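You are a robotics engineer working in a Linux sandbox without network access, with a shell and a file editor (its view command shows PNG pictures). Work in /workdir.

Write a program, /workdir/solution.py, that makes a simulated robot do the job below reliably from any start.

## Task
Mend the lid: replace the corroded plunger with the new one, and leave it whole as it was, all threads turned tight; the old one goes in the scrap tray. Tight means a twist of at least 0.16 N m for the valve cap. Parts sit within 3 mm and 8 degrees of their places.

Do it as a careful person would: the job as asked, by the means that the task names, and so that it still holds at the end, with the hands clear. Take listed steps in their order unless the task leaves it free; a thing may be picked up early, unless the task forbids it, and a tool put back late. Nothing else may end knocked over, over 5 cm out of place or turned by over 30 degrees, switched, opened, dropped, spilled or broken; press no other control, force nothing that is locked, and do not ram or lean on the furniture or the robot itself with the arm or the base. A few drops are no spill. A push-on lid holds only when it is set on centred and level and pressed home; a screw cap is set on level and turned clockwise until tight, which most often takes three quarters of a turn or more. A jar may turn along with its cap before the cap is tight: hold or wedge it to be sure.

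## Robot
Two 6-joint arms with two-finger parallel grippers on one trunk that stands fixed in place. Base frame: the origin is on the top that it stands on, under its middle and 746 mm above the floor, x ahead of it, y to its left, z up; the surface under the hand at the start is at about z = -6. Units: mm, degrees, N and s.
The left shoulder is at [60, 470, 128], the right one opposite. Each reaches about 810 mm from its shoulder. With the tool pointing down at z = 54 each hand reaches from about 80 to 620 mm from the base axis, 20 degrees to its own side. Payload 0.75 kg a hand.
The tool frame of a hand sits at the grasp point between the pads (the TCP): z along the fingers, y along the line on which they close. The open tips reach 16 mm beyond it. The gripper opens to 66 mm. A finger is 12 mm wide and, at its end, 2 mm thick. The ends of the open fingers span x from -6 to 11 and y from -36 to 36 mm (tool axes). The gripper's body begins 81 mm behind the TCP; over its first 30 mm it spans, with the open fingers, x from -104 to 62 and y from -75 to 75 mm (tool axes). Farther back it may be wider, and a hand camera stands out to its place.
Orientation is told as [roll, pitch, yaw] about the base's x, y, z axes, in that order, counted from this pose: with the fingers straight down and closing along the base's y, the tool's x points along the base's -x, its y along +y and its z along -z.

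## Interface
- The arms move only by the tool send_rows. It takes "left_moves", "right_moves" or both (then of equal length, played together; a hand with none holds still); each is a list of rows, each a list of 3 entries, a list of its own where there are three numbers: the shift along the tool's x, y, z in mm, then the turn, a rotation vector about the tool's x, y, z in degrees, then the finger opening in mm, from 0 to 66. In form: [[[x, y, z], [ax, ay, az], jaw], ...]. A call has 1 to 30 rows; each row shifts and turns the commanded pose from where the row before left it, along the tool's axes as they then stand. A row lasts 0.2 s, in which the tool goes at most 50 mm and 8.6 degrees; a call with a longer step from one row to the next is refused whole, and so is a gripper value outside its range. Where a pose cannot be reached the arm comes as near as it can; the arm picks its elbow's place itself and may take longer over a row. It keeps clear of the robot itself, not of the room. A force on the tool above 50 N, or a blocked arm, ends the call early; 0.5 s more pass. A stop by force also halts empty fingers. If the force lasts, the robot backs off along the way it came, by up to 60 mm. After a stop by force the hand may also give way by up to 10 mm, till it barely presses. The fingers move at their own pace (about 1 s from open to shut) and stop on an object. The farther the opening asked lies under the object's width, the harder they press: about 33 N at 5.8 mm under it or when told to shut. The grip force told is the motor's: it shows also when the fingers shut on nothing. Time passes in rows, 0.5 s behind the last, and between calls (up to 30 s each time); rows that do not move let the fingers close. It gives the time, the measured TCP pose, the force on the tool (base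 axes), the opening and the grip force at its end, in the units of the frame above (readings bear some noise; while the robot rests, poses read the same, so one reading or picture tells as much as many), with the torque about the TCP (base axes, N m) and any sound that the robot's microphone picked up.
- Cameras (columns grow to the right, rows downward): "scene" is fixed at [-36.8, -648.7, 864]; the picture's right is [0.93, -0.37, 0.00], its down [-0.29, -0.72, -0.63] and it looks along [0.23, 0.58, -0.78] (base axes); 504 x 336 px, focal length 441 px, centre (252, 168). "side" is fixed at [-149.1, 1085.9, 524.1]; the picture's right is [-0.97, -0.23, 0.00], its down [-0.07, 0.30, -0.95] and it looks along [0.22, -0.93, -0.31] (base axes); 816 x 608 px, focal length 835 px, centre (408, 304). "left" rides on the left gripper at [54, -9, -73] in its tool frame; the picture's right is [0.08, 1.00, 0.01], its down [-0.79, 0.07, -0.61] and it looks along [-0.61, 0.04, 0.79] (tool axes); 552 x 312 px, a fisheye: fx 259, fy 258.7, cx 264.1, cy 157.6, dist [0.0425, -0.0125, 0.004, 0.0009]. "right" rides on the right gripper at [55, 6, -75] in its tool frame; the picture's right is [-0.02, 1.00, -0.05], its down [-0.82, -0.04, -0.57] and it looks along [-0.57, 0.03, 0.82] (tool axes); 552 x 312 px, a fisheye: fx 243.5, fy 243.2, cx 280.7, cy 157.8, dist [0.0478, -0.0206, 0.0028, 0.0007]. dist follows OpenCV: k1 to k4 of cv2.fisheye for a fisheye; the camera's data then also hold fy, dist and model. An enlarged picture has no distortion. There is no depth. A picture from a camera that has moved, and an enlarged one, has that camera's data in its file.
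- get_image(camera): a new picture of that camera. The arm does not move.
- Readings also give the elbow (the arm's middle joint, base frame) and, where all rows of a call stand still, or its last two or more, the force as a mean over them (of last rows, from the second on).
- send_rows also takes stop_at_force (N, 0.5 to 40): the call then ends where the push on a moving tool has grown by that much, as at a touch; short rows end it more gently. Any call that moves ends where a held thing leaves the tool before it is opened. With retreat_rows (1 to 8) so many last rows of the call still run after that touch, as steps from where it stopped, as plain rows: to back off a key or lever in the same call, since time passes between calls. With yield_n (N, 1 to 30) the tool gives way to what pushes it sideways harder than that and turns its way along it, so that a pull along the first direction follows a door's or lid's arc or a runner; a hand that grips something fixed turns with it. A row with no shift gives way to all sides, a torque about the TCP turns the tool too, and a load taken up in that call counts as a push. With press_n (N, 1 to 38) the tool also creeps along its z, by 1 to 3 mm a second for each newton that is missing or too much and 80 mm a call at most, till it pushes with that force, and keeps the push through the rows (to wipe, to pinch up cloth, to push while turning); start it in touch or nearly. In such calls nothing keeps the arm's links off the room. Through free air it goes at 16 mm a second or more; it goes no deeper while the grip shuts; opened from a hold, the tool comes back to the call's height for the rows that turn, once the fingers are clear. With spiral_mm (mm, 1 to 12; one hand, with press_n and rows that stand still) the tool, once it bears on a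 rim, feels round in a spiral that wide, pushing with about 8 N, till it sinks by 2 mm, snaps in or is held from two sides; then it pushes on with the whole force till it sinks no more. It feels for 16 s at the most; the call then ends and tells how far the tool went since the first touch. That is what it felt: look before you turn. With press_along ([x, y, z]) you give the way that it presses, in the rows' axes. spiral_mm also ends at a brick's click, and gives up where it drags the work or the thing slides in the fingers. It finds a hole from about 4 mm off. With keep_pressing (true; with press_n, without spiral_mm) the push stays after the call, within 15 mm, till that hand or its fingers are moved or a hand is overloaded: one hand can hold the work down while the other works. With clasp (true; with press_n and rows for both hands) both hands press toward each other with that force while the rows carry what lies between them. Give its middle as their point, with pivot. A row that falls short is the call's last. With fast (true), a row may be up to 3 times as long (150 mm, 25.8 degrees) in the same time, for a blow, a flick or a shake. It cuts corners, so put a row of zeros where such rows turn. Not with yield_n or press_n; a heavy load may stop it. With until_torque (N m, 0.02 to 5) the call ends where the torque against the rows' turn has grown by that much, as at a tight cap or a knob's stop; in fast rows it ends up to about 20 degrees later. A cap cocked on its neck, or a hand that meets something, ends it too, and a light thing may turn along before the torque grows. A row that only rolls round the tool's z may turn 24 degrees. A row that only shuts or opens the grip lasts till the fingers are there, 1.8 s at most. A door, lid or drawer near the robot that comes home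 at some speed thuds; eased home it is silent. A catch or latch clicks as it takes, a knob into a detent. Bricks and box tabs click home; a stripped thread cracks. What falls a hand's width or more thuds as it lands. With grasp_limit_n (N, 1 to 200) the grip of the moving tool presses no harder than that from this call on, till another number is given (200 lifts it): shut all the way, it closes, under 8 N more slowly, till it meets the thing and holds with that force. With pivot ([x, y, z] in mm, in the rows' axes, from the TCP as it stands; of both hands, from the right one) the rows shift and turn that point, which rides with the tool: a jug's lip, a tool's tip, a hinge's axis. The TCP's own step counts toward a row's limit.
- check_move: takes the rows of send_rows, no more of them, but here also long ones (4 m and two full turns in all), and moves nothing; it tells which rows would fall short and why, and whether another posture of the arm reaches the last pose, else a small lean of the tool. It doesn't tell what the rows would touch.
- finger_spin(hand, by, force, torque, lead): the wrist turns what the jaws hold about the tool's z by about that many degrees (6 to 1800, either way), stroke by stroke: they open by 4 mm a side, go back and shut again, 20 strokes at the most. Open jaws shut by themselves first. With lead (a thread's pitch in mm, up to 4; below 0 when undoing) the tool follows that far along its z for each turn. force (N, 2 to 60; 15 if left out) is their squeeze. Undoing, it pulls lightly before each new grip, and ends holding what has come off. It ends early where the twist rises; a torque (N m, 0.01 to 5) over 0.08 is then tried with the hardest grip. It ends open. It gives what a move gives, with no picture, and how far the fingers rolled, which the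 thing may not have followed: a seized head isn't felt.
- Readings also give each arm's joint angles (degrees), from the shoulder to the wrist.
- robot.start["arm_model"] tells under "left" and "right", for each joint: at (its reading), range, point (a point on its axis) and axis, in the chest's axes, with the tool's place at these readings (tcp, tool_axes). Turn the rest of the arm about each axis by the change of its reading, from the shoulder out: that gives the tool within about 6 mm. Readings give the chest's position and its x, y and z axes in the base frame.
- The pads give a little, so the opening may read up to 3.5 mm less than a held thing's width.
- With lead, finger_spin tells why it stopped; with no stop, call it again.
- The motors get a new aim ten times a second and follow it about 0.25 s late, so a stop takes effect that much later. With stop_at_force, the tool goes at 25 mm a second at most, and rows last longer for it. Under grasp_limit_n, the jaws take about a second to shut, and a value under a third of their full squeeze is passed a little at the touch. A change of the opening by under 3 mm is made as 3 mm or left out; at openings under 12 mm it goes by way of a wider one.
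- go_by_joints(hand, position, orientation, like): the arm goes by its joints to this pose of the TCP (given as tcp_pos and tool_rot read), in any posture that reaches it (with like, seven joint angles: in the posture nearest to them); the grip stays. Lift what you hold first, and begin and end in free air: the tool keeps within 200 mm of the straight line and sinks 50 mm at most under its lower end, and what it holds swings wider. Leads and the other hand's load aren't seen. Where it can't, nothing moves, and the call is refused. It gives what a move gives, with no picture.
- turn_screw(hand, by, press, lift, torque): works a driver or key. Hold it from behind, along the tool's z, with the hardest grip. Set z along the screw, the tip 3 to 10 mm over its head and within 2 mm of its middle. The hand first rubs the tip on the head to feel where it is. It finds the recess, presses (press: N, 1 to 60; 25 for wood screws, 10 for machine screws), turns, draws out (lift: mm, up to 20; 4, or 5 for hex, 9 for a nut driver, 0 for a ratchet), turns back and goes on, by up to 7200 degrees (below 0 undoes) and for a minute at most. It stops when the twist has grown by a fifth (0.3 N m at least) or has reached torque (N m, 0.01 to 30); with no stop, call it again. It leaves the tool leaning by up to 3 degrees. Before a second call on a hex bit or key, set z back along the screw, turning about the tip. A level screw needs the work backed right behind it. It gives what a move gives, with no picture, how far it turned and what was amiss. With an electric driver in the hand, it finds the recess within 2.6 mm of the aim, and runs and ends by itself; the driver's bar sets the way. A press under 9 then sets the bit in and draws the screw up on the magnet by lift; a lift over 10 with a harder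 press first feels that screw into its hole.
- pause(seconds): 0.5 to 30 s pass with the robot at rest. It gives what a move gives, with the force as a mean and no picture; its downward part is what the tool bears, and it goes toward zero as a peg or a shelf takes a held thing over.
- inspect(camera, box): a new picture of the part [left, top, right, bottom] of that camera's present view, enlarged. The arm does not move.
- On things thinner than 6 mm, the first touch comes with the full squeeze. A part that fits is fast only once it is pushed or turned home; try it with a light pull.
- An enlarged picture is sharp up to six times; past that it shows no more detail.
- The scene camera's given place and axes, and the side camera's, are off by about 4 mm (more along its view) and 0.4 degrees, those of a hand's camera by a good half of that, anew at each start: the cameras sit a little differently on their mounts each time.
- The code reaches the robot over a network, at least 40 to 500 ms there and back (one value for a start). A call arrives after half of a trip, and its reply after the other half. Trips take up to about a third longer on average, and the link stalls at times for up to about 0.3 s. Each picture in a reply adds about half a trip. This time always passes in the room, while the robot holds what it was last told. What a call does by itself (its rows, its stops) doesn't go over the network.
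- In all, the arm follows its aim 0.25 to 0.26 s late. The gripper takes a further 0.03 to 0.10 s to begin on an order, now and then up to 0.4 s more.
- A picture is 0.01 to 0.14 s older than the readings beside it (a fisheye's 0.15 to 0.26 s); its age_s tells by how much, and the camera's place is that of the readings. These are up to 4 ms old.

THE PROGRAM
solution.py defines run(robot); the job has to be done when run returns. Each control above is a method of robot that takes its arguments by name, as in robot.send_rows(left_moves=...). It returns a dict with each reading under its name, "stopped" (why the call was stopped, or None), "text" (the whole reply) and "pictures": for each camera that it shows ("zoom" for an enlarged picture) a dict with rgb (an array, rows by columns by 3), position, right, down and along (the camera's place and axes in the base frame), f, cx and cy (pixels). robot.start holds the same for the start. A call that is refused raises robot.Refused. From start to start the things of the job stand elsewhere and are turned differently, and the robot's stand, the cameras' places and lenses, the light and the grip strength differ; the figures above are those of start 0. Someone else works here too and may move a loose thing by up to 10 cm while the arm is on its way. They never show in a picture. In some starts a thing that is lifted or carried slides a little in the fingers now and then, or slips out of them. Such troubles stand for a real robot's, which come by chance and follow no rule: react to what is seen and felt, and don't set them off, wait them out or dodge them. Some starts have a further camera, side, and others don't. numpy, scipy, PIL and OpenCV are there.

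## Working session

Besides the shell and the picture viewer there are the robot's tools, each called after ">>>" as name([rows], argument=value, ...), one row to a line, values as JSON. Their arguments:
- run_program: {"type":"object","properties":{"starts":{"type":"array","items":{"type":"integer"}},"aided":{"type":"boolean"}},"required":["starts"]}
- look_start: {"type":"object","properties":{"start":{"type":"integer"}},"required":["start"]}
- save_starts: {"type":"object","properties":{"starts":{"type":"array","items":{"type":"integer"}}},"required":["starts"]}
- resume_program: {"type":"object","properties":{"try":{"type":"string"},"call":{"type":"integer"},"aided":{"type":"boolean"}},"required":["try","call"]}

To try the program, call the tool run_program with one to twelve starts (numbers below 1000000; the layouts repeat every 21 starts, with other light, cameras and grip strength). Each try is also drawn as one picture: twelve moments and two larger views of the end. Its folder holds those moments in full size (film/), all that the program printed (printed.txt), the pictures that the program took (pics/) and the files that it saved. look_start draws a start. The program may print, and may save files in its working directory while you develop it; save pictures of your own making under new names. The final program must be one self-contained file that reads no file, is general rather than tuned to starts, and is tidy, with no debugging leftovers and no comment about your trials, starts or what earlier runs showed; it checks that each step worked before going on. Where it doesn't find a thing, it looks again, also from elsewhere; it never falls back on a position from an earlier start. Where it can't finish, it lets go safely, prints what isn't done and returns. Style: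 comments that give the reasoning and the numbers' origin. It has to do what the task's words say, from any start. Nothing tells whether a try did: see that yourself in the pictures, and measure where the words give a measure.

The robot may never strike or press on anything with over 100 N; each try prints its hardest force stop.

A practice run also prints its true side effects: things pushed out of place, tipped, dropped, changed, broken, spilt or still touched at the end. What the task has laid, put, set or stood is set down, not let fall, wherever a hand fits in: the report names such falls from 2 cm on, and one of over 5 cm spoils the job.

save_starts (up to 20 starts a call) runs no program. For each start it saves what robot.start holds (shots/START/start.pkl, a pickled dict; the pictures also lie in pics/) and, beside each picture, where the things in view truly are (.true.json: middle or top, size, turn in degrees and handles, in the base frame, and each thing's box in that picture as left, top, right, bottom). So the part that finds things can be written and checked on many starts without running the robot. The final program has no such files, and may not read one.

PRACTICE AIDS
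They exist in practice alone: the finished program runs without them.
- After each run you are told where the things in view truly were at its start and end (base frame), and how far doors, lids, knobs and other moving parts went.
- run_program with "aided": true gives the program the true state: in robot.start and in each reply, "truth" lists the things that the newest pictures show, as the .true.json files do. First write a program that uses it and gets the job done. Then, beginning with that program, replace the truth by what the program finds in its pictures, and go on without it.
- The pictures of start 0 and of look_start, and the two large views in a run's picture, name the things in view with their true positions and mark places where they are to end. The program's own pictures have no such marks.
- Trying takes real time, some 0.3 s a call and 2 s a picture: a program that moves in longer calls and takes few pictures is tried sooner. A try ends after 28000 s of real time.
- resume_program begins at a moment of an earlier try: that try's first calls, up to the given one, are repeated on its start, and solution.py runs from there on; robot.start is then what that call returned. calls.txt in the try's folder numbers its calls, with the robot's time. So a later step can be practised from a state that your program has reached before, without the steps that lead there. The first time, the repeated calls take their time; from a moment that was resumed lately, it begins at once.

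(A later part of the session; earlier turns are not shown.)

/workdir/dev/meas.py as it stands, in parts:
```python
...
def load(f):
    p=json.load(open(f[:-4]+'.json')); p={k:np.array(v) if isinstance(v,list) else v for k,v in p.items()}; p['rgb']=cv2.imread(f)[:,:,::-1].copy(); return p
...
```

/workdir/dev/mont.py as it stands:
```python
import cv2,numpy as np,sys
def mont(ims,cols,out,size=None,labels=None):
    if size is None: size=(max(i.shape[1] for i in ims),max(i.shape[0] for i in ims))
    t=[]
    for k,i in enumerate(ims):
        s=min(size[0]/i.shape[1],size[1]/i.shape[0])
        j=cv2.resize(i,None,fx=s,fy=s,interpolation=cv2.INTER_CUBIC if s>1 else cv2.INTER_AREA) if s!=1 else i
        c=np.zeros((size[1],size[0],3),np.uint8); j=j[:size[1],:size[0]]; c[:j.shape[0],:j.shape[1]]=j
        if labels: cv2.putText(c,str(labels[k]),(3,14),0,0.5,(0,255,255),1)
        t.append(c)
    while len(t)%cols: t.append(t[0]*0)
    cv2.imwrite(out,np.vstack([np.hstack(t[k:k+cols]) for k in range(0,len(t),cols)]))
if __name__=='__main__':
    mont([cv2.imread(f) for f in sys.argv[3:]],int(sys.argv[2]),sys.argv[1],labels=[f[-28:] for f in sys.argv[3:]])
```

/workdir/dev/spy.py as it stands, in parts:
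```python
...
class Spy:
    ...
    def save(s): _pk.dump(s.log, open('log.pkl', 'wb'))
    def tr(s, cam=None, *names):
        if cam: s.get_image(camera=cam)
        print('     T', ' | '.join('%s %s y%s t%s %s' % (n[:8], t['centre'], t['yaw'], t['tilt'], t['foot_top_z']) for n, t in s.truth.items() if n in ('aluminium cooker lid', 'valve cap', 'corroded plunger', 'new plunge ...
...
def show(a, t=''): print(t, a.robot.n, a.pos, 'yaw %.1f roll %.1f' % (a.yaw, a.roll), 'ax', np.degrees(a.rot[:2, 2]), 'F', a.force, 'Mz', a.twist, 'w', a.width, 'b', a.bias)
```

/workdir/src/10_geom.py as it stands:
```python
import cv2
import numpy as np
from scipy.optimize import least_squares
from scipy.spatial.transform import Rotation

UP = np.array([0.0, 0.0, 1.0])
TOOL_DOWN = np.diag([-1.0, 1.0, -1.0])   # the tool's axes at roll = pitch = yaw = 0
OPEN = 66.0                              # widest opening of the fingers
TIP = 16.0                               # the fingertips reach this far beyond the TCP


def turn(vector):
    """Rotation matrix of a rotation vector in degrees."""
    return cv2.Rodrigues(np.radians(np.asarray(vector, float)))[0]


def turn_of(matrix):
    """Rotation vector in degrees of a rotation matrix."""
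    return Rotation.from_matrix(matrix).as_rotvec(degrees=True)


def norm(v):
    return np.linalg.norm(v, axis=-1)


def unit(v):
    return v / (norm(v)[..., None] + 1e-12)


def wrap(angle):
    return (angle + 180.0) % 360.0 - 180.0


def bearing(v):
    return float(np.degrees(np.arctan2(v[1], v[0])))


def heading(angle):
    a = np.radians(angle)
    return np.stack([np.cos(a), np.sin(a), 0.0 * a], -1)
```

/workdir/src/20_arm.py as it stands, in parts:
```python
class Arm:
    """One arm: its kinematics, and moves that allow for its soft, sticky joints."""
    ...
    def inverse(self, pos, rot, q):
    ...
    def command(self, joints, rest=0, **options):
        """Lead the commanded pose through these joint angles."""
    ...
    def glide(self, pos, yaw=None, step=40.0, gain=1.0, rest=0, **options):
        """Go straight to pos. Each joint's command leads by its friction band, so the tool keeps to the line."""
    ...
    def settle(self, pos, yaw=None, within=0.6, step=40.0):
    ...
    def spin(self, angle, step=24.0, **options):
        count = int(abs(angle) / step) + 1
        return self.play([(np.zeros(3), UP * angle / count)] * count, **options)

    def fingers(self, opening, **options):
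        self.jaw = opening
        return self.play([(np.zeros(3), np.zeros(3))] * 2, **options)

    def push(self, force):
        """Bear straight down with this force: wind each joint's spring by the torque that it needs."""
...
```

```bash
cd /workdir && sed 's/| new plun[^|]*//; s/| corroded.*//; s/ b \[.*//' runs/016_start0/printed.txt | cut -c1-260 | head -36; tail -50 runs/016_start0/calls.txt | head -16| tr '\n' ';'
```

```text
push 5 [161.7 -86.4  53.8] yaw 224.9 roll -150.9 ax [0.01 0.06] F [-0.4 -3.5 20.6] Mz 0.1 w 25.2
     T aluminiu [164.0, -54.0, 12.0] y-86.0 t0 [-7.0, 31.0] | valve ca [167.0, -87.0, 35.0] y-146.0 t0 [20.0, 51.0] 
None
spin 7 [163.  -89.   47.8] yaw -74.8 roll 148.7 ax [-0.18 -1.09] F [ 1.6  1.  14.9] Mz 0.25 w 24.4
     T aluminiu [165.0, -55.0, 12.0] y-87.0 t0 [-7.0, 31.0] | valve ca [166.0, -89.0, 34.0] y-73.0 t0 [18.0, 49.0] 
 9 [163.1 -89.   48. ] yaw -75.2 roll 149.0 ax [-0.17 -1.08] F [ 0.6  0.3 -0.2] Mz 0.03 w 24.4
 10 [163.4 -88.9  47.5] yaw -75.1 roll 148.9 ax [-0.1  -0.96] F [ 2.7  5.8 -0.6] Mz 0.01 w 56.2
     T aluminiu [164.0, -55.0, 12.0] y-87.0 t0 [-6.0, 31.0] | valve ca [166.0, -89.0, 34.0] y-73.0 t0 [19.0, 50.0] 
push 20 [161.8 -85.4  52.4] yaw 224.9 roll -151.0 ax [-0.14  0.2 ] F [-0.4 -0.2 22.6] Mz -0.04 w 25.2
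     T aluminiu [163.0, -54.0, 12.0] y-87.0 t0 [-7.0, 31.0] | valve ca [165.0, -88.0, 34.0] y-73.0 t0 [18.0, 49.0] 
None
spin 22 [161.4 -85.9  48.3] yaw 85.7 roll -11.8 ax [-0.34 -0.24] F [ 0.9  3.7 17.6] Mz 0.26 w 24.4
     T aluminiu [163.0, -54.0, 12.0] y-87.0 t0 [-7.0, 31.0] | valve ca [165.0, -88.0, 33.0] y159.0 t0 [18.0, 49.0] 
spin 24 [161.3 -85.9  48.2] yaw 75.7 roll -1.8 ax [-0.35 -0.24] F [ 1.1  2.1 18.4] Mz 0.23 w 24.4
     T aluminiu [163.0, -54.0, 12.0] y-87.0 t0 [-7.0, 31.0] | valve ca [165.0, -88.0, 33.0] y149.0 t0 [18.0, 49.0] 
spin 26 [161.2 -85.9  48.1] yaw 65.2 roll 8.7 ax [-0.3 -0.2] F [ 0.3  0.4 16. ] Mz 0.15 w 24.4
     T aluminiu [163.0, -54.0, 12.0] y-87.0 t0 [-7.0, 31.0] | valve ca [165.0, -88.0, 33.0] y139.0 t0 [18.0, 49.0] 
spin 28 [161.1 -85.9  48.1] yaw 55.6 roll 18.2 ax [-0.39 -0.23] F [-0.2  0.6 15. ] Mz 0.21 w 24.4
     T aluminiu [163.0, -54.0, 12.0] y-87.0 t0 [-7.0, 31.0] | valve ca [165.0, -88.0, 33.0] y129.0 t0 [18.0, 49.0] 
spin 30 [161.1 -85.9  48. ] yaw 45.3 roll 28.4 ax [-0.45 -0.23] F [-0.6  3.3 18.2] Mz 0.16 w 24.4
     T aluminiu [163.0, -54.0, 12.0] y-87.0 t0 [-7.0, 31.0] | valve ca [165.0, -88.0, 33.0] y119.0 t0 [18.0, 49.0] 
spin 32 [161.  -85.9  47.9] yaw 35.3 roll 38.4 ax [-0.43 -0.18] F [ 2.4  4.9 16.3] Mz 0.23 w 24.4
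     T aluminiu [163.0, -54.0, 12.0] y-87.0 t0 [-7.0, 31.0] | valve ca [165.0, -88.0, 33.0] y109.0 t0 [18.0, 49.0] 
spin 34 [161.  -85.9  47.9] yaw 25.6 roll 48.2 ax [-0.41 -0.19] F [ 1.5  3.3 18.3] Mz 0.19 w 24.4
     T aluminiu [163.0, -54.0, 12.0] y-87.0 t0 [-7.0, 31.0] | valve ca [165.0, -88.0, 33.0] y99.0 t0 [18.0, 49.0] 
spin 36 [160.9 -85.8  47.8] yaw 15.5 roll 58.3 ax [-0.35 -0.11] F [ 0.4  2.2 16.3] Mz 0.24 w 24.4
     T aluminiu [163.0, -54.0, 12.0] y-87.0 t0 [-7.0, 31.0] | valve ca [165.0, -88.0, 33.0] y89.0 t0 [18.0, 49.0] 
spin 38 [160.9 -85.8  47.8] yaw 5.7 roll 68.0 ax [-0.42 -0.11] F [ 0.9  1.8 15.8] Mz 0.21 w 24.4
     T aluminiu [163.0, -54.0, 12.0] y-87.0 t0 [-7.0, 31.0] | valve ca [165.0, -88.0, 33.0] y79.0 t0 [18.0, 49.0] 
spin 40 [160.8 -85.9  47.5] yaw -4.5 roll 78.2 ax [-0.43 -0.13] F [-0.9  0.4 12.8] Mz 0.21 w 24.4
     T aluminiu [163.0, -54.0, 12.0] y-87.0 t0 [-7.0, 31.0] | valve ca [165.0, -88.0, 33.0] y69.0 t0 [18.0, 49.0] 
spin 42 [160.8 -85.9  47.4] yaw -14.2 roll 87.9 ax [-0.43 -0.12] F [ 1.2  1.7 14.1] Mz 0.27 w 24.4
     T aluminiu [163.0, -54.0, 12.0] y-87.0 t0 [-7.0, 31.0] | valve ca [165.0, -88.0, 33.0] y60.0 t0 [18.0, 49.0] 
spin 44 [160.8 -85.9  47.4] yaw -24.8 roll 98.5 ax [-0.44 -0.25] F [-1.1 -2.7 15.2] Mz 0.16 w 24.4
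     T aluminiu [163.0, -54.0, 12.0] y-87.0 t0 [-7.0, 31.0] | valve ca [165.0, -88.0, 33.0] y49.0 t0 [18.0, 49.0] 
spin 46 [160.9 -85.9  47.3] yaw -34.4 roll 108.2 ax [-0.4  -0.23] F [-0.8 -1.5 14.3] Mz 0.19 w 24.4
188 272.8 s send_rows;189 274.5 s send_rows;190 275.0 s inspect;191 278.7 s send_rows;192 279.9 s send_rows;193 281.0 s send_rows;194 282.1 s send_rows;195 283.5 s send_rows;196 284.6 s send_rows;197 285.9 s send_rows;198 287.6 s send_rows;199 289.3 s send_rows;200 289.8 s get_image;201 294.1 s send_rows;202 294.6 s get_image;203 296.5 s send_rows;
```

```bash
cd /workdir && tail -2 runs/016_start0/calls.txt; cat > dev/e11.py <<'E'
def run(robot):
    robot.start={**robot.start,**robot.pause(seconds=.5)}
    r=Spy(robot); h='right'; a=Arm(r,h); a.jaw=56
    a.skew=np.array([-2.53,1.18])
    Z=lambda: r.inspect(camera=h,box=[170,20,350,200])
    try:
        p=np.array([161,-86,49.])
        a.spin(-152-a.roll); a.settle(p); a.fingers(0); a.push(15); show(a,'push'); r.tr(h); n=0
        for i in range(30):
            a.spin(10,5); show(a,'spin'); r.tr(h)
            if a.twist>.55: n+=1
            if n>2: break
        print(r.log[-2][2]['text'])
        a.spin(-3,5); show(a)
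        a.push(0); show(a); a.fingers(56); show(a); Z(); r.tr()
    finally: r.save()
E
cat src/10_geom.py src/20_arm.py dev/spy.py dev/e11.py > solution.py
```

```text
236 334.0 s send_rows
237 334.5 s inspect
```

>>> resume_program(try="016_start0", call=237, aided=true)

```text
start 0: the program ran to its end; ended at 417 s after 70 calls; force stops 0; side effects: cl cap is still touched; picture: runs/017_start0/film.png
truly, at the start (base frame, mm): aluminium cooker lid middle [164.0, -56.0, 12.0], turned -86.0 degrees; vent weight middle [162.0, -23.0, 27.0], turned -86.0 degrees; new plunger middle [41.0, 125.0, 6.0], turned -52.0 degrees; valve cap middle [167.0, -90.0, 33.0], turned -86.0 degrees; scrap top [50.0, -191.0, -2.0], turned -105.0 degrees; lid leaflet middle [440.0, 33.0, 118.0], turned -95.0 degrees; lidless cooker pot middle [359.0, -479.0, 77.0], turned -134.0 degrees; scrap tray middle [50.0, -191.0, 5.0], turned -105.0 degrees
truly, at the end (base frame, mm): aluminium cooker lid middle [181.0, -24.0, 12.0], turned -91.0 degrees; vent weight middle [182.0, 10.0, 27.0], turned -92.0 degrees; new plunger middle [41.0, 125.0, 6.0], turned -52.0 degrees; valve cap middle [181.0, -58.0, 33.0], turned -45.0 degrees; corroded plunger middle [180.0, -58.0, 31.0], turned -94.0 degrees; scrap top [50.0, -191.0, -2.0], turned -105.0 degrees; scrap tray middle [50.0, -191.0, 5.0], turned -105.0 degrees; lid leaflet middle [440.0, 33.0, 118.0], turned -95.0 degrees; lidless cooker pot middle [359.0, -479.0, 77.0], turned -134.0 degrees
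64.0, 31.0] y-99.0 t0 [18.0, 43.0]
spin 60 [156.9 -94.   33.2] yaw -52.7 roll 127.1 ax [-0.8  -2.83] F [0.3 1.  0.7] Mz 0.13 w 0.0 b [-0.13  0.12 -0.19  0.24  0.2   0.39]
     T aluminiu [174.0, -30.0, 12.0] y-96.0 t0 [-6.0, 31.0] | new plun [41.0, 125.0, 6.0] y-52.0 t0 [-6.0, 19.0] | valve ca [171.0, -64.0, 33.0] y-50.0 t0 [17.0, 48.0] | corroded [171.0, -64.0, 31.0] y-99.0 t0 [18.0, 43.0]
spin 62 [156.1 -94.2  33.2] yaw -62.5 roll 137.1 ax [-0.72 -3.05] F [-0.5  0.5  1.9] Mz 0.16 w 0.0 b [-0.13  0.12 -0.19  0.24  0.2   0.39]
     T aluminiu [175.0, -30.0, 12.0] y-95.0 t0 [-6.0, 31.0] | new plun [41.0, 125.0, 6.0] y-52.0 t0 [-6.0, 19.0] | valve ca [172.0, -63.0, 33.0] y-50.0 t0 [17.0, 48.0] | corroded [172.0, -63.0, 31.0] y-98.0 t0 [18.0, 43.0]
spin 64 [156.7 -94.4  33.1] yaw -72.5 roll 147.0 ax [-0.71 -2.96] F [-1.3 -2.2 -0.5] Mz 0.13 w 0.0 b [-0.13  0.12 -0.19  0.24  0.2   0.39]
     T aluminiu [176.0, -30.0, 12.0] y-95.0 t0 [-6.0, 31.0] | new plun [41.0, 125.0, 6.0] y-52.0 t0 [-6.0, 19.0] | valve ca [173.0, -63.0, 33.0] y-50.0 t0 [17.0, 48.0] | corroded [173.0, -63.0, 31.0] y-98.0 t0 [18.0, 43.0]
time: 411.0
left_tcp_pos: [229.7, 300.5, 230.8]
left_tool_rot: [-0.7, -0.2, -0.1]
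left_contact_force: [1.3, -0.5, -0.2]
left_moment: [-0.01, -0.08, -0.04]
left_gripper_width: 65.9
left_grasp_force: 0.0
left_joint angles: [44.6, -23.0, 0.0, 112.4, 0.4, 90.0, 44.5]
left_elbow: [16.0, 514.0, 426.9]
right_tcp_pos: [156.7, -94.4, 33.1]
right_tool_rot: [-2.7, -0.5, -73.8]
right_contact_force: [-1.3, -2.2, -0.5]
right_moment: [0.08, -0.02, 0.13]
right_gripper_width: 0.0
right_grasp_force: 25.6
right_joint angles: [74.5, 16.8, 0.0, 106.6, 2.4, 58.4, 147.0]
right_elbow: [98.1, -330.9, 397.9]
right joints allow a turn about the tool's z of: [20.0, -320.0]
chest position: [-0.1, -0.2, 128.0]
chest axes: [[1.0, 0.0, 0.0], [0.0, 1.0, 0.0], [0.0, 0.0, 1.0]]
 66 [157.6 -94.   32.9] yaw -70.8 roll 145.3 ax [-0.51 -2.88] F [0.5 0.8 1.1] Mz -0.17 w 0.0 b [-0.13  0.12 -0.19  0.24  0.2   0.39]
 67 [157.5 -93.9  32.9] yaw -70.9 roll 145.3 ax [-0.64 -2.81] F [-1.7 -1.9  2.1] Mz -0.1 w 0.0 b [-0.13  0.12 -0.19  0.24  0.2   0.39]
 68 [157.3 -93.7  33. ] yaw -71.0 roll 145.3 ax [-0.74 -2.84] F [-0.6 -2.9  0.3] Mz -0.03 w 55.9 b [-0.13  0.12 -0.19  0.24  0.2   0.39]
     T aluminiu [181.0, -24.0, 12.0] y-91.0 t0 [-6.0, 31.0] | new plun [41.0, 125.0, 6.0] y-52.0 t0 [-6.0, 19.0] | valve ca [181.0, -58.0, 33.0] y-45.0 t0 [17.0, 48.0] | corroded [180.0, -58.0, 31.0] y-94.0 t0 [18.0, 43.0]
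```

```bash
cd /workdir && sed 's/| new plun[^|]*//; s/| corroded.*//; s/ b \[.*//; s/ax \[[^]]*\]//' runs/017_start0/printed.txt | paste - - | cut -c1-260 | head -46; tail -n +238 runs/017_start0/calls.txt | head -16| tr '\n' ';'
```

```text
push 4 [160.5 -85.8  45.5] yaw 225.6 roll -151.2  F [-1.2 -3.6 17.6] Mz 0.12 w 25.5	     T aluminiu [163.0, -54.0, 12.0] y-87.0 t0 [-7.0, 31.0] | valve ca [165.0, -88.0, 33.0] y12.0 t0 [17.0, 48.0] 
spin 6 [160.1 -86.   43.8] yaw 216.1 roll -141.6  F [ 0.6  1.8 17.7] Mz 0.24 w 24.4	     T aluminiu [163.0, -54.0, 12.0] y-87.0 t0 [-7.0, 31.0] | valve ca [165.0, -88.0, 33.0] y2.0 t0 [17.0, 48.0] 
spin 8 [160.1 -86.   43.7] yaw 206.2 roll -131.7  F [ 0.6  2.6 19.2] Mz 0.21 w 24.4	     T aluminiu [163.0, -54.0, 12.0] y-87.0 t0 [-7.0, 31.0] | valve ca [165.0, -88.0, 33.0] y-8.0 t0 [17.0, 48.0] 
spin 10 [160.1 -85.9  43.7] yaw 196.0 roll -121.4  F [ 1.9  3.8 15.8] Mz 0.22 w 24.4	     T aluminiu [163.0, -54.0, 12.0] y-87.0 t0 [-7.0, 31.0] | valve ca [165.0, -88.0, 33.0] y-18.0 t0 [17.0, 48.0] 
spin 12 [160.1 -85.9  43.6] yaw 186.5 roll -112.0  F [-0.8 -2.4 16.3] Mz 0.27 w 24.4	     T aluminiu [163.0, -54.0, 12.0] y-87.0 t0 [-7.0, 31.0] | valve ca [164.0, -88.0, 33.0] y-27.0 t0 [17.0, 48.0] 
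spin 14 [160.1 -85.9  43.5] yaw 176.5 roll -101.9  F [-0.3  0.8 16.2] Mz 0.36 w 24.4	     T aluminiu [163.0, -54.0, 12.0] y-87.0 t0 [-7.0, 31.0] | valve ca [164.0, -88.0, 33.0] y-37.0 t0 [17.0, 48.0] 
spin 16 [160.3 -86.   42.6] yaw 167.6 roll -92.9  F [ 0.9  0.9 13.4] Mz 0.63 w 24.4	     T aluminiu [163.0, -55.0, 12.0] y-88.0 t0 [-7.0, 31.0] | valve ca [164.0, -88.0, 33.0] y-42.0 t0 [17.0, 48.0] 
spin 18 [161.9 -87.3  41.9] yaw 156.6 roll -81.9  F [ 1.2 -1.3 13.7] Mz 0.49 w 25.2	     T aluminiu [163.0, -55.0, 12.0] y-89.0 t0 [-7.0, 31.0] | valve ca [164.0, -89.0, 33.0] y-43.0 t0 [17.0, 48.0] 
spin 20 [163.5 -89.1  41. ] yaw 146.2 roll -71.6  F [ 2.4  0.  13. ] Mz 0.23 w 24.4	     T aluminiu [163.0, -55.0, 12.0] y-89.0 t0 [-7.0, 31.0] | valve ca [164.0, -89.0, 33.0] y-43.0 t0 [17.0, 48.0] 
spin 22 [164.6 -90.8  40. ] yaw 136.4 roll -61.9  F [ 3.3  0.2 13.7] Mz 0.47 w 24.1	     T aluminiu [163.0, -55.0, 12.0] y-89.0 t0 [-7.0, 31.0] | valve ca [164.0, -89.0, 33.0] y-43.0 t0 [17.0, 48.0] 
spin 24 [165.2 -93.2  39.3] yaw 125.5 roll -51.6  F [ 2.3 -2.4 12.8] Mz 0.08 w 22.2	     T aluminiu [163.0, -55.0, 12.0] y-89.0 t0 [-7.0, 31.0] | valve ca [164.0, -89.0, 33.0] y-43.0 t0 [17.0, 48.0] 
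spin 26 [164.1 -94.9  38.6] yaw 116.1 roll -42.1  F [ 0.9 -4.8 12.9] Mz 0.45 w 20.4	     T aluminiu [163.0, -53.0, 12.0] y-89.0 t0 [-6.0, 31.0] | valve ca [163.0, -87.0, 33.0] y-44.0 t0 [17.0, 48.0] 
spin 28 [162.6 -92.2  38.1] yaw 106.4 roll -31.9  F [ 0.2 -6.8 10.3] Mz 0.42 w 20.0	     T aluminiu [166.0, -49.0, 12.0] y-95.0 t0 [-6.0, 31.0] | valve ca [163.0, -83.0, 33.0] y-49.0 t0 [17.0, 48.0] 
spin 30 [160.5 -93.5  37.4] yaw 96.3 roll -21.9  F [-1.  -5.2 11.2] Mz 0.34 w 18.9	     T aluminiu [166.0, -47.0, 12.0] y-96.0 t0 [-6.0, 31.0] | valve ca [163.0, -81.0, 33.0] y-50.0 t0 [17.0, 48.0] 
   !! call 32 send_rows stopped: stopped in row 3 (right hand): the held thing left the tool; the commanded pose is now the measured one	spin 32 [159.2 -95.2  32.8] yaw 86.2 roll -11.9  F [ 0.4 -2.6  0.1] Mz -0.09 w 0.0
     T aluminiu [168.0, -36.0, 12.0] y-98.0 t0 [-6.0, 31.0] | valve ca [163.0, -69.0, 33.0] y-52.0 t0 [17.0, 48.0] 	spin 34 [158.9 -95.1  32.8] yaw 77.1 roll -2.8  F [ 0.8 -0.5  0.5] Mz 0.12 w 0.0
     T aluminiu [168.0, -36.0, 12.0] y-98.0 t0 [-6.0, 31.0] | valve ca [163.0, -69.0, 33.0] y-52.0 t0 [17.0, 48.0] 	spin 36 [158.  -95.6  33.1] yaw 66.9 roll 7.5  F [ 0.2 -1.7  1.8] Mz 0.2 w 0.0
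     T aluminiu [168.0, -35.0, 12.0] y-98.0 t0 [-6.0, 31.0] | valve ca [164.0, -68.0, 33.0] y-52.0 t0 [17.0, 48.0] 	spin 38 [157.5 -95.1  33.1] yaw 57.4 roll 16.9  F [-0.1  0.2  3.6] Mz 0.16 w 0.0
     T aluminiu [170.0, -33.0, 12.0] y-97.0 t0 [-6.0, 31.0] | valve ca [165.0, -66.0, 33.0] y-52.0 t0 [17.0, 48.0] 	spin 40 [156.9 -94.7  33.1] yaw 47.1 roll 27.5  F [-0.7 -0.9  2.1] Mz 0.13 w 0.0
     T aluminiu [171.0, -32.0, 12.0] y-97.0 t0 [-6.0, 31.0] | valve ca [167.0, -65.0, 33.0] y-51.0 t0 [17.0, 48.0] 	spin 42 [156.  -94.2  33.2] yaw 37.5 roll 36.9  F [0.1 3.7 2.2] Mz 0.16 w 0.0
     T aluminiu [173.0, -31.0, 12.0] y-96.0 t0 [-6.0, 31.0] | valve ca [169.0, -64.0, 33.0] y-51.0 t0 [17.0, 48.0] 	spin 44 [156.3 -94.4  33.2] yaw 27.5 roll 47.0  F [-0.9 -0.1  1.6] Mz 0.21 w 0.0
     T aluminiu [174.0, -30.0, 12.0] y-96.0 t0 [-6.0, 31.0] | valve ca [170.0, -64.0, 33.0] y-50.0 t0 [17.0, 48.0] 	spin 46 [156.8 -94.3  33.1] yaw 17.4 roll 57.0  F [-1.2 -2.8  0.4] Mz 0.11 w 0.0
     T aluminiu [174.0, -30.0, 12.0] y-96.0 t0 [-6.0, 31.0] | valve ca [171.0, -64.0, 33.0] y-50.0 t0 [17.0, 48.0] 	spin 48 [156.9 -94.4  33.1] yaw 7.4 roll 66.9  F [-1.  -2.   0.8] Mz 0.13 w 0.0
     T aluminiu [174.0, -30.0, 12.0] y-96.0 t0 [-6.0, 31.0] | valve ca [171.0, -64.0, 33.0] y-50.0 t0 [17.0, 48.0] 	spin 50 [157.2 -94.1  33.1] yaw -2.7 roll 77.1  F [-0.3  0.9  0.9] Mz 0.06 w 0.0
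     T aluminiu [174.0, -30.0, 12.0] y-96.0 t0 [-6.0, 31.0] | valve ca [171.0, -64.0, 33.0] y-50.0 t0 [17.0, 48.0] 	spin 52 [157.1 -94.2  33.2] yaw -12.6 roll 87.0  F [-1.4 -2.7  0.2] Mz 0.14 w 0.0
     T aluminiu [174.0, -30.0, 12.0] y-96.0 t0 [-6.0, 31.0] | valve ca [171.0, -64.0, 33.0] y-50.0 t0 [17.0, 48.0] 	spin 54 [157.1 -94.7  33.2] yaw -22.4 roll 96.8  F [-1.4 -2.3 -0.7] Mz 0.11 w 0.0
     T aluminiu [174.0, -30.0, 12.0] y-96.0 t0 [-6.0, 31.0] | valve ca [171.0, -64.0, 33.0] y-50.0 t0 [17.0, 48.0] 	spin 56 [157.4 -94.   33.2] yaw -32.7 roll 107.1  F [-0.3  1.   0.4] Mz 0.12 w 0.0
     T aluminiu [174.0, -30.0, 12.0] y-96.0 t0 [-6.0, 31.0] | valve ca [171.0, -64.0, 33.0] y-50.0 t0 [17.0, 48.0] 	spin 58 [157.4 -94.1  33.2] yaw -42.8 roll 117.2  F [-0.8 -3.   0. ] Mz 0.13 w 0.0
     T aluminiu [174.0, -30.0, 12.0] y-96.0 t0 [-6.0, 31.0] | valve ca [171.0, -64.0, 33.0] y-50.0 t0 [17.0, 48.0] 	spin 60 [156.9 -94.   33.2] yaw -52.7 roll 127.1  F [0.3 1.  0.7] Mz 0.13 w 0.0
     T aluminiu [174.0, -30.0, 12.0] y-96.0 t0 [-6.0, 31.0] | valve ca [171.0, -64.0, 33.0] y-50.0 t0 [17.0, 48.0] 	spin 62 [156.1 -94.2  33.2] yaw -62.5 roll 137.1  F [-0.5  0.5  1.9] Mz 0.16 w 0.0
     T aluminiu [175.0, -30.0, 12.0] y-95.0 t0 [-6.0, 31.0] | valve ca [172.0, -63.0, 33.0] y-50.0 t0 [17.0, 48.0] 	spin 64 [156.7 -94.4  33.1] yaw -72.5 roll 147.0  F [-1.3 -2.2 -0.5] Mz 0.13 w 0.0
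     T aluminiu [176.0, -30.0, 12.0] y-95.0 t0 [-6.0, 31.0] | valve ca [173.0, -63.0, 33.0] y-50.0 t0 [17.0, 48.0] 	time: 411.0
left_tcp_pos: [229.7, 300.5, 230.8]	left_tool_rot: [-0.7, -0.2, -0.1]
left_contact_force: [1.3, -0.5, -0.2]	left_moment: [-0.01, -0.08, -0.04]
left_gripper_width: 65.9	left_grasp_force: 0.0
left_joint angles: [44.6, -23.0, 0.0, 112.4, 0.4, 90.0, 44.5]	left_elbow: [16.0, 514.0, 426.9]
right_tcp_pos: [156.7, -94.4, 33.1]	right_tool_rot: [-2.7, -0.5, -73.8]
right_contact_force: [-1.3, -2.2, -0.5]	right_moment: [0.08, -0.02, 0.13]
right_gripper_width: 0.0	right_grasp_force: 25.6
right_joint angles: [74.5, 16.8, 0.0, 106.6, 2.4, 58.4, 147.0]	right_elbow: [98.1, -330.9, 397.9]
right joints allow a turn about the tool's z of: [20.0, -320.0]	chest position: [-0.1, -0.2, 128.0]
chest axes: [[1.0, 0.0, 0.0], [0.0, 1.0, 0.0], [0.0, 0.0, 1.0]]	 66 [157.6 -94.   32.9] yaw -70.8 roll 145.3  F [0.5 0.8 1.1] Mz -0.17 w 0.0
 67 [157.5 -93.9  32.9] yaw -70.9 roll 145.3  F [-1.7 -1.9  2.1] Mz -0.1 w 0.0	 68 [157.3 -93.7  33. ] yaw -71.0 roll 145.3  F [-0.6 -2.9  0.3] Mz -0.03 w 55.9
     T aluminiu [181.0, -24.0, 12.0] y-91.0 t0 [-6.0, 31.0] | valve ca [181.0, -58.0, 33.0] y-45.0 t0 [17.0, 48.0] 	
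238 336.1 s pause;239 339.8 s send_rows;240 340.9 s send_rows;241 342.8 s send_rows;242 344.6 s send_rows;243 345.0 s get_image;244 346.8 s send_rows;245 347.2 s get_image;246 348.9 s send_rows;247 349.4 s get_image;248 351.2 s send_rows;249 351.7 s get_image;250 353.4 s send_rows;251 353.9 s get_image;252 355.6 s send_rows;253 356.1 s get_image;
```

```bash
cd /workdir && python3 - <<'E'
import pickle
for r in ('015','016','017','014','012'):
    L=pickle.load(open(f'runs/{r}_start0/log.pkl','rb'))
    ks=set()
    for i,(n,k,o) in enumerate(L):
        for l in o['text'].split('\n'):
            key=l.split(':')[0]
            if not any(w in key for w in('left','right','time','chest')) and (key not in ks or 'sound' in l or 'hear' in l): ks.add(key); print(r,i,n,l[:200])
E
cat > dev/e12.py <<'E'
def run(robot):
    robot.start={**robot.start,**robot.pause(seconds=.5)}
    r=Spy(robot); h='right'; a=Arm(r,h); a.jaw=66
    a.skew=np.array([-2.53,1.18])
    def Z(cam,X,rad):
        p=r.get_image(camera=cam)['pictures'][cam]; d=np.array(X)-p['position']; x,y,z=d@p['right'],d@p['down'],d@p['along']
        k=np.arctan2(np.hypot(x,y),z)/np.hypot(x,y) if cam==h else 1/z
        u,v=p['cx']+p['f']*k*x,p['cy']+p['f']*k*y; w=p['f']*rad/norm(d)
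        r.inspect(camera=cam,box=[int(u-w),int(max(0,v-w)),int(u+w),int(v+w)])
    try:
        a.glide([200,-260,120],60)
        for X in ([237,-186,10],[175,-200,6],[166,-87,25]):
            for pitch,back in ((0,50),(40,45)):
                yaw=100 if X[0]<200 else 50
                R=turn(yaw*UP)@turn([0,-pitch,0])@TOOL_DOWN
                q=a.inverse(np.array(X)-[4,-2,0]-R[:,2]*back+[0,0,35 if pitch else 10],R,a.q); a.command([a.q+t*(q-a.q) for t in np.linspace(0.1,1,10)],rest=2); show(a)
                Z(h,np.array(X)-[2,0,0],30)
            a.glide(a.pos*[1,1,0]+[0,0,130],yaw)
        a.glide([230,-300,230],45)
        for X in ([237,-186,10],[175,-200,6],[166,-87,25]): Z('side',X,70)
    finally: r.save()
E
cat src/10_geom.py src/20_arm.py dev/spy.py dev/e12.py > solution.py
```

```text
015 52 get_image taken
016 6 get_image taken
017 5 get_image taken
014 9 get_image taken
012 15 get_image taken
012 23 send_rows stops so far: 1, the hardest at 58 N
```

>>> resume_program(try="013_start0", call=129, aided=true)

```text
start 0: the program ran to its end; ended at 232 s after 30 calls; force stops 0; side effects: none; picture: runs/018_start0/film.png
truly, at the start (base frame, mm): aluminium cooker lid middle [164.0, -56.0, 12.0], turned -86.0 degrees; vent weight middle [162.0, -23.0, 27.0], turned -86.0 degrees; new plunger middle [41.0, 125.0, 6.0], turned -52.0 degrees; valve cap middle [167.0, -90.0, 33.0], turned -86.0 degrees; scrap top [50.0, -191.0, -2.0], turned -105.0 degrees; lid leaflet middle [440.0, 33.0, 118.0], turned -95.0 degrees; lidless cooker pot middle [359.0, -479.0, 77.0], turned -134.0 degrees; scrap tray middle [50.0, -191.0, 5.0], turned -105.0 degrees
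truly, at the end (base frame, mm): aluminium cooker lid middle [164.0, -53.0, 12.0], turned -86.0 degrees; vent weight middle [162.0, -19.0, 27.0], turned -86.0 degrees; new plunger middle [41.0, 125.0, 6.0], turned -52.0 degrees; valve cap middle [237.0, -186.0, 9.0], turned 126.0 degrees; corroded plunger middle [175.0, -200.0, 6.0], turned -87.0 degrees; scrap top [50.0, -191.0, -2.0], turned -105.0 degrees; lidless cooker pot middle [359.0, -479.0, 77.0], turned -134.0 degrees; scrap tray middle [50.0, -191.0, 5.0], turned -105.0 degrees; lid leaflet middle [440.0, 33.0, 118.0], turned -95.0 degrees
 2 [ 235.9 -186.7   75. ] yaw 50.9 roll 7.8 ax [ 1.08 -1.24] F [-2.8 -6.5 -0.4] Mz 0.11 w 65.5 b [ 0.26  0.64  0.29 -0.35  0.73  0.36]
 5 [ 219.4 -205.8   85.3] yaw 50.7 roll 55.2 ax [24.93 27.61] F [4.5 3.7 0.8] Mz -0.02 w 65.5 b [ 0.26  0.64  0.29 -0.35  0.73  0.36]
 9 [ 175.7 -196.2   73.9] yaw 100.5 roll -32.2 ax [ 1.91 -0.62] F [0.4 0.9 3.2] Mz -0.09 w 65.5 b [ 0.54  0.45  0.41 -0.43 -0.45  0.24]
 12 [ 177.2 -222.5   80.9] yaw 102.4 roll -103.4 ax [-7.66 35.74] F [ 3.6  6.3 -1. ] Mz -0.06 w 65.5 b [ 0.54  0.45  0.41 -0.43 -0.45  0.24]
 16 [166.6 -85.9  92.4] yaw 100.5 roll -25.1 ax [ 2.11 -1.  ] F [-1.2 -8.1 -0.7] Mz 0.11 w 65.5 b [ 0.84  0.75 -0.3  -0.41  0.47  0.78]
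 19 [ 168.6 -109.9   99.1] yaw 102.3 roll -81.9 ax [-7.36 35.41] F [ 3.2  7.6 -0.7] Mz 0.04 w 65.5 b [ 0.84  0.75 -0.3  -0.41  0.47  0.78]
```

```bash
cd /workdir && python3 dev/mont.py dev/a.png 3 $(ls runs/018_start0/pics/*zoom.png | sed -n '1p;3p;5p') $(ls runs/018_start0/pics/*zoom.png | sed -n '2p;4p;6p')
```

```text
(no output)
```

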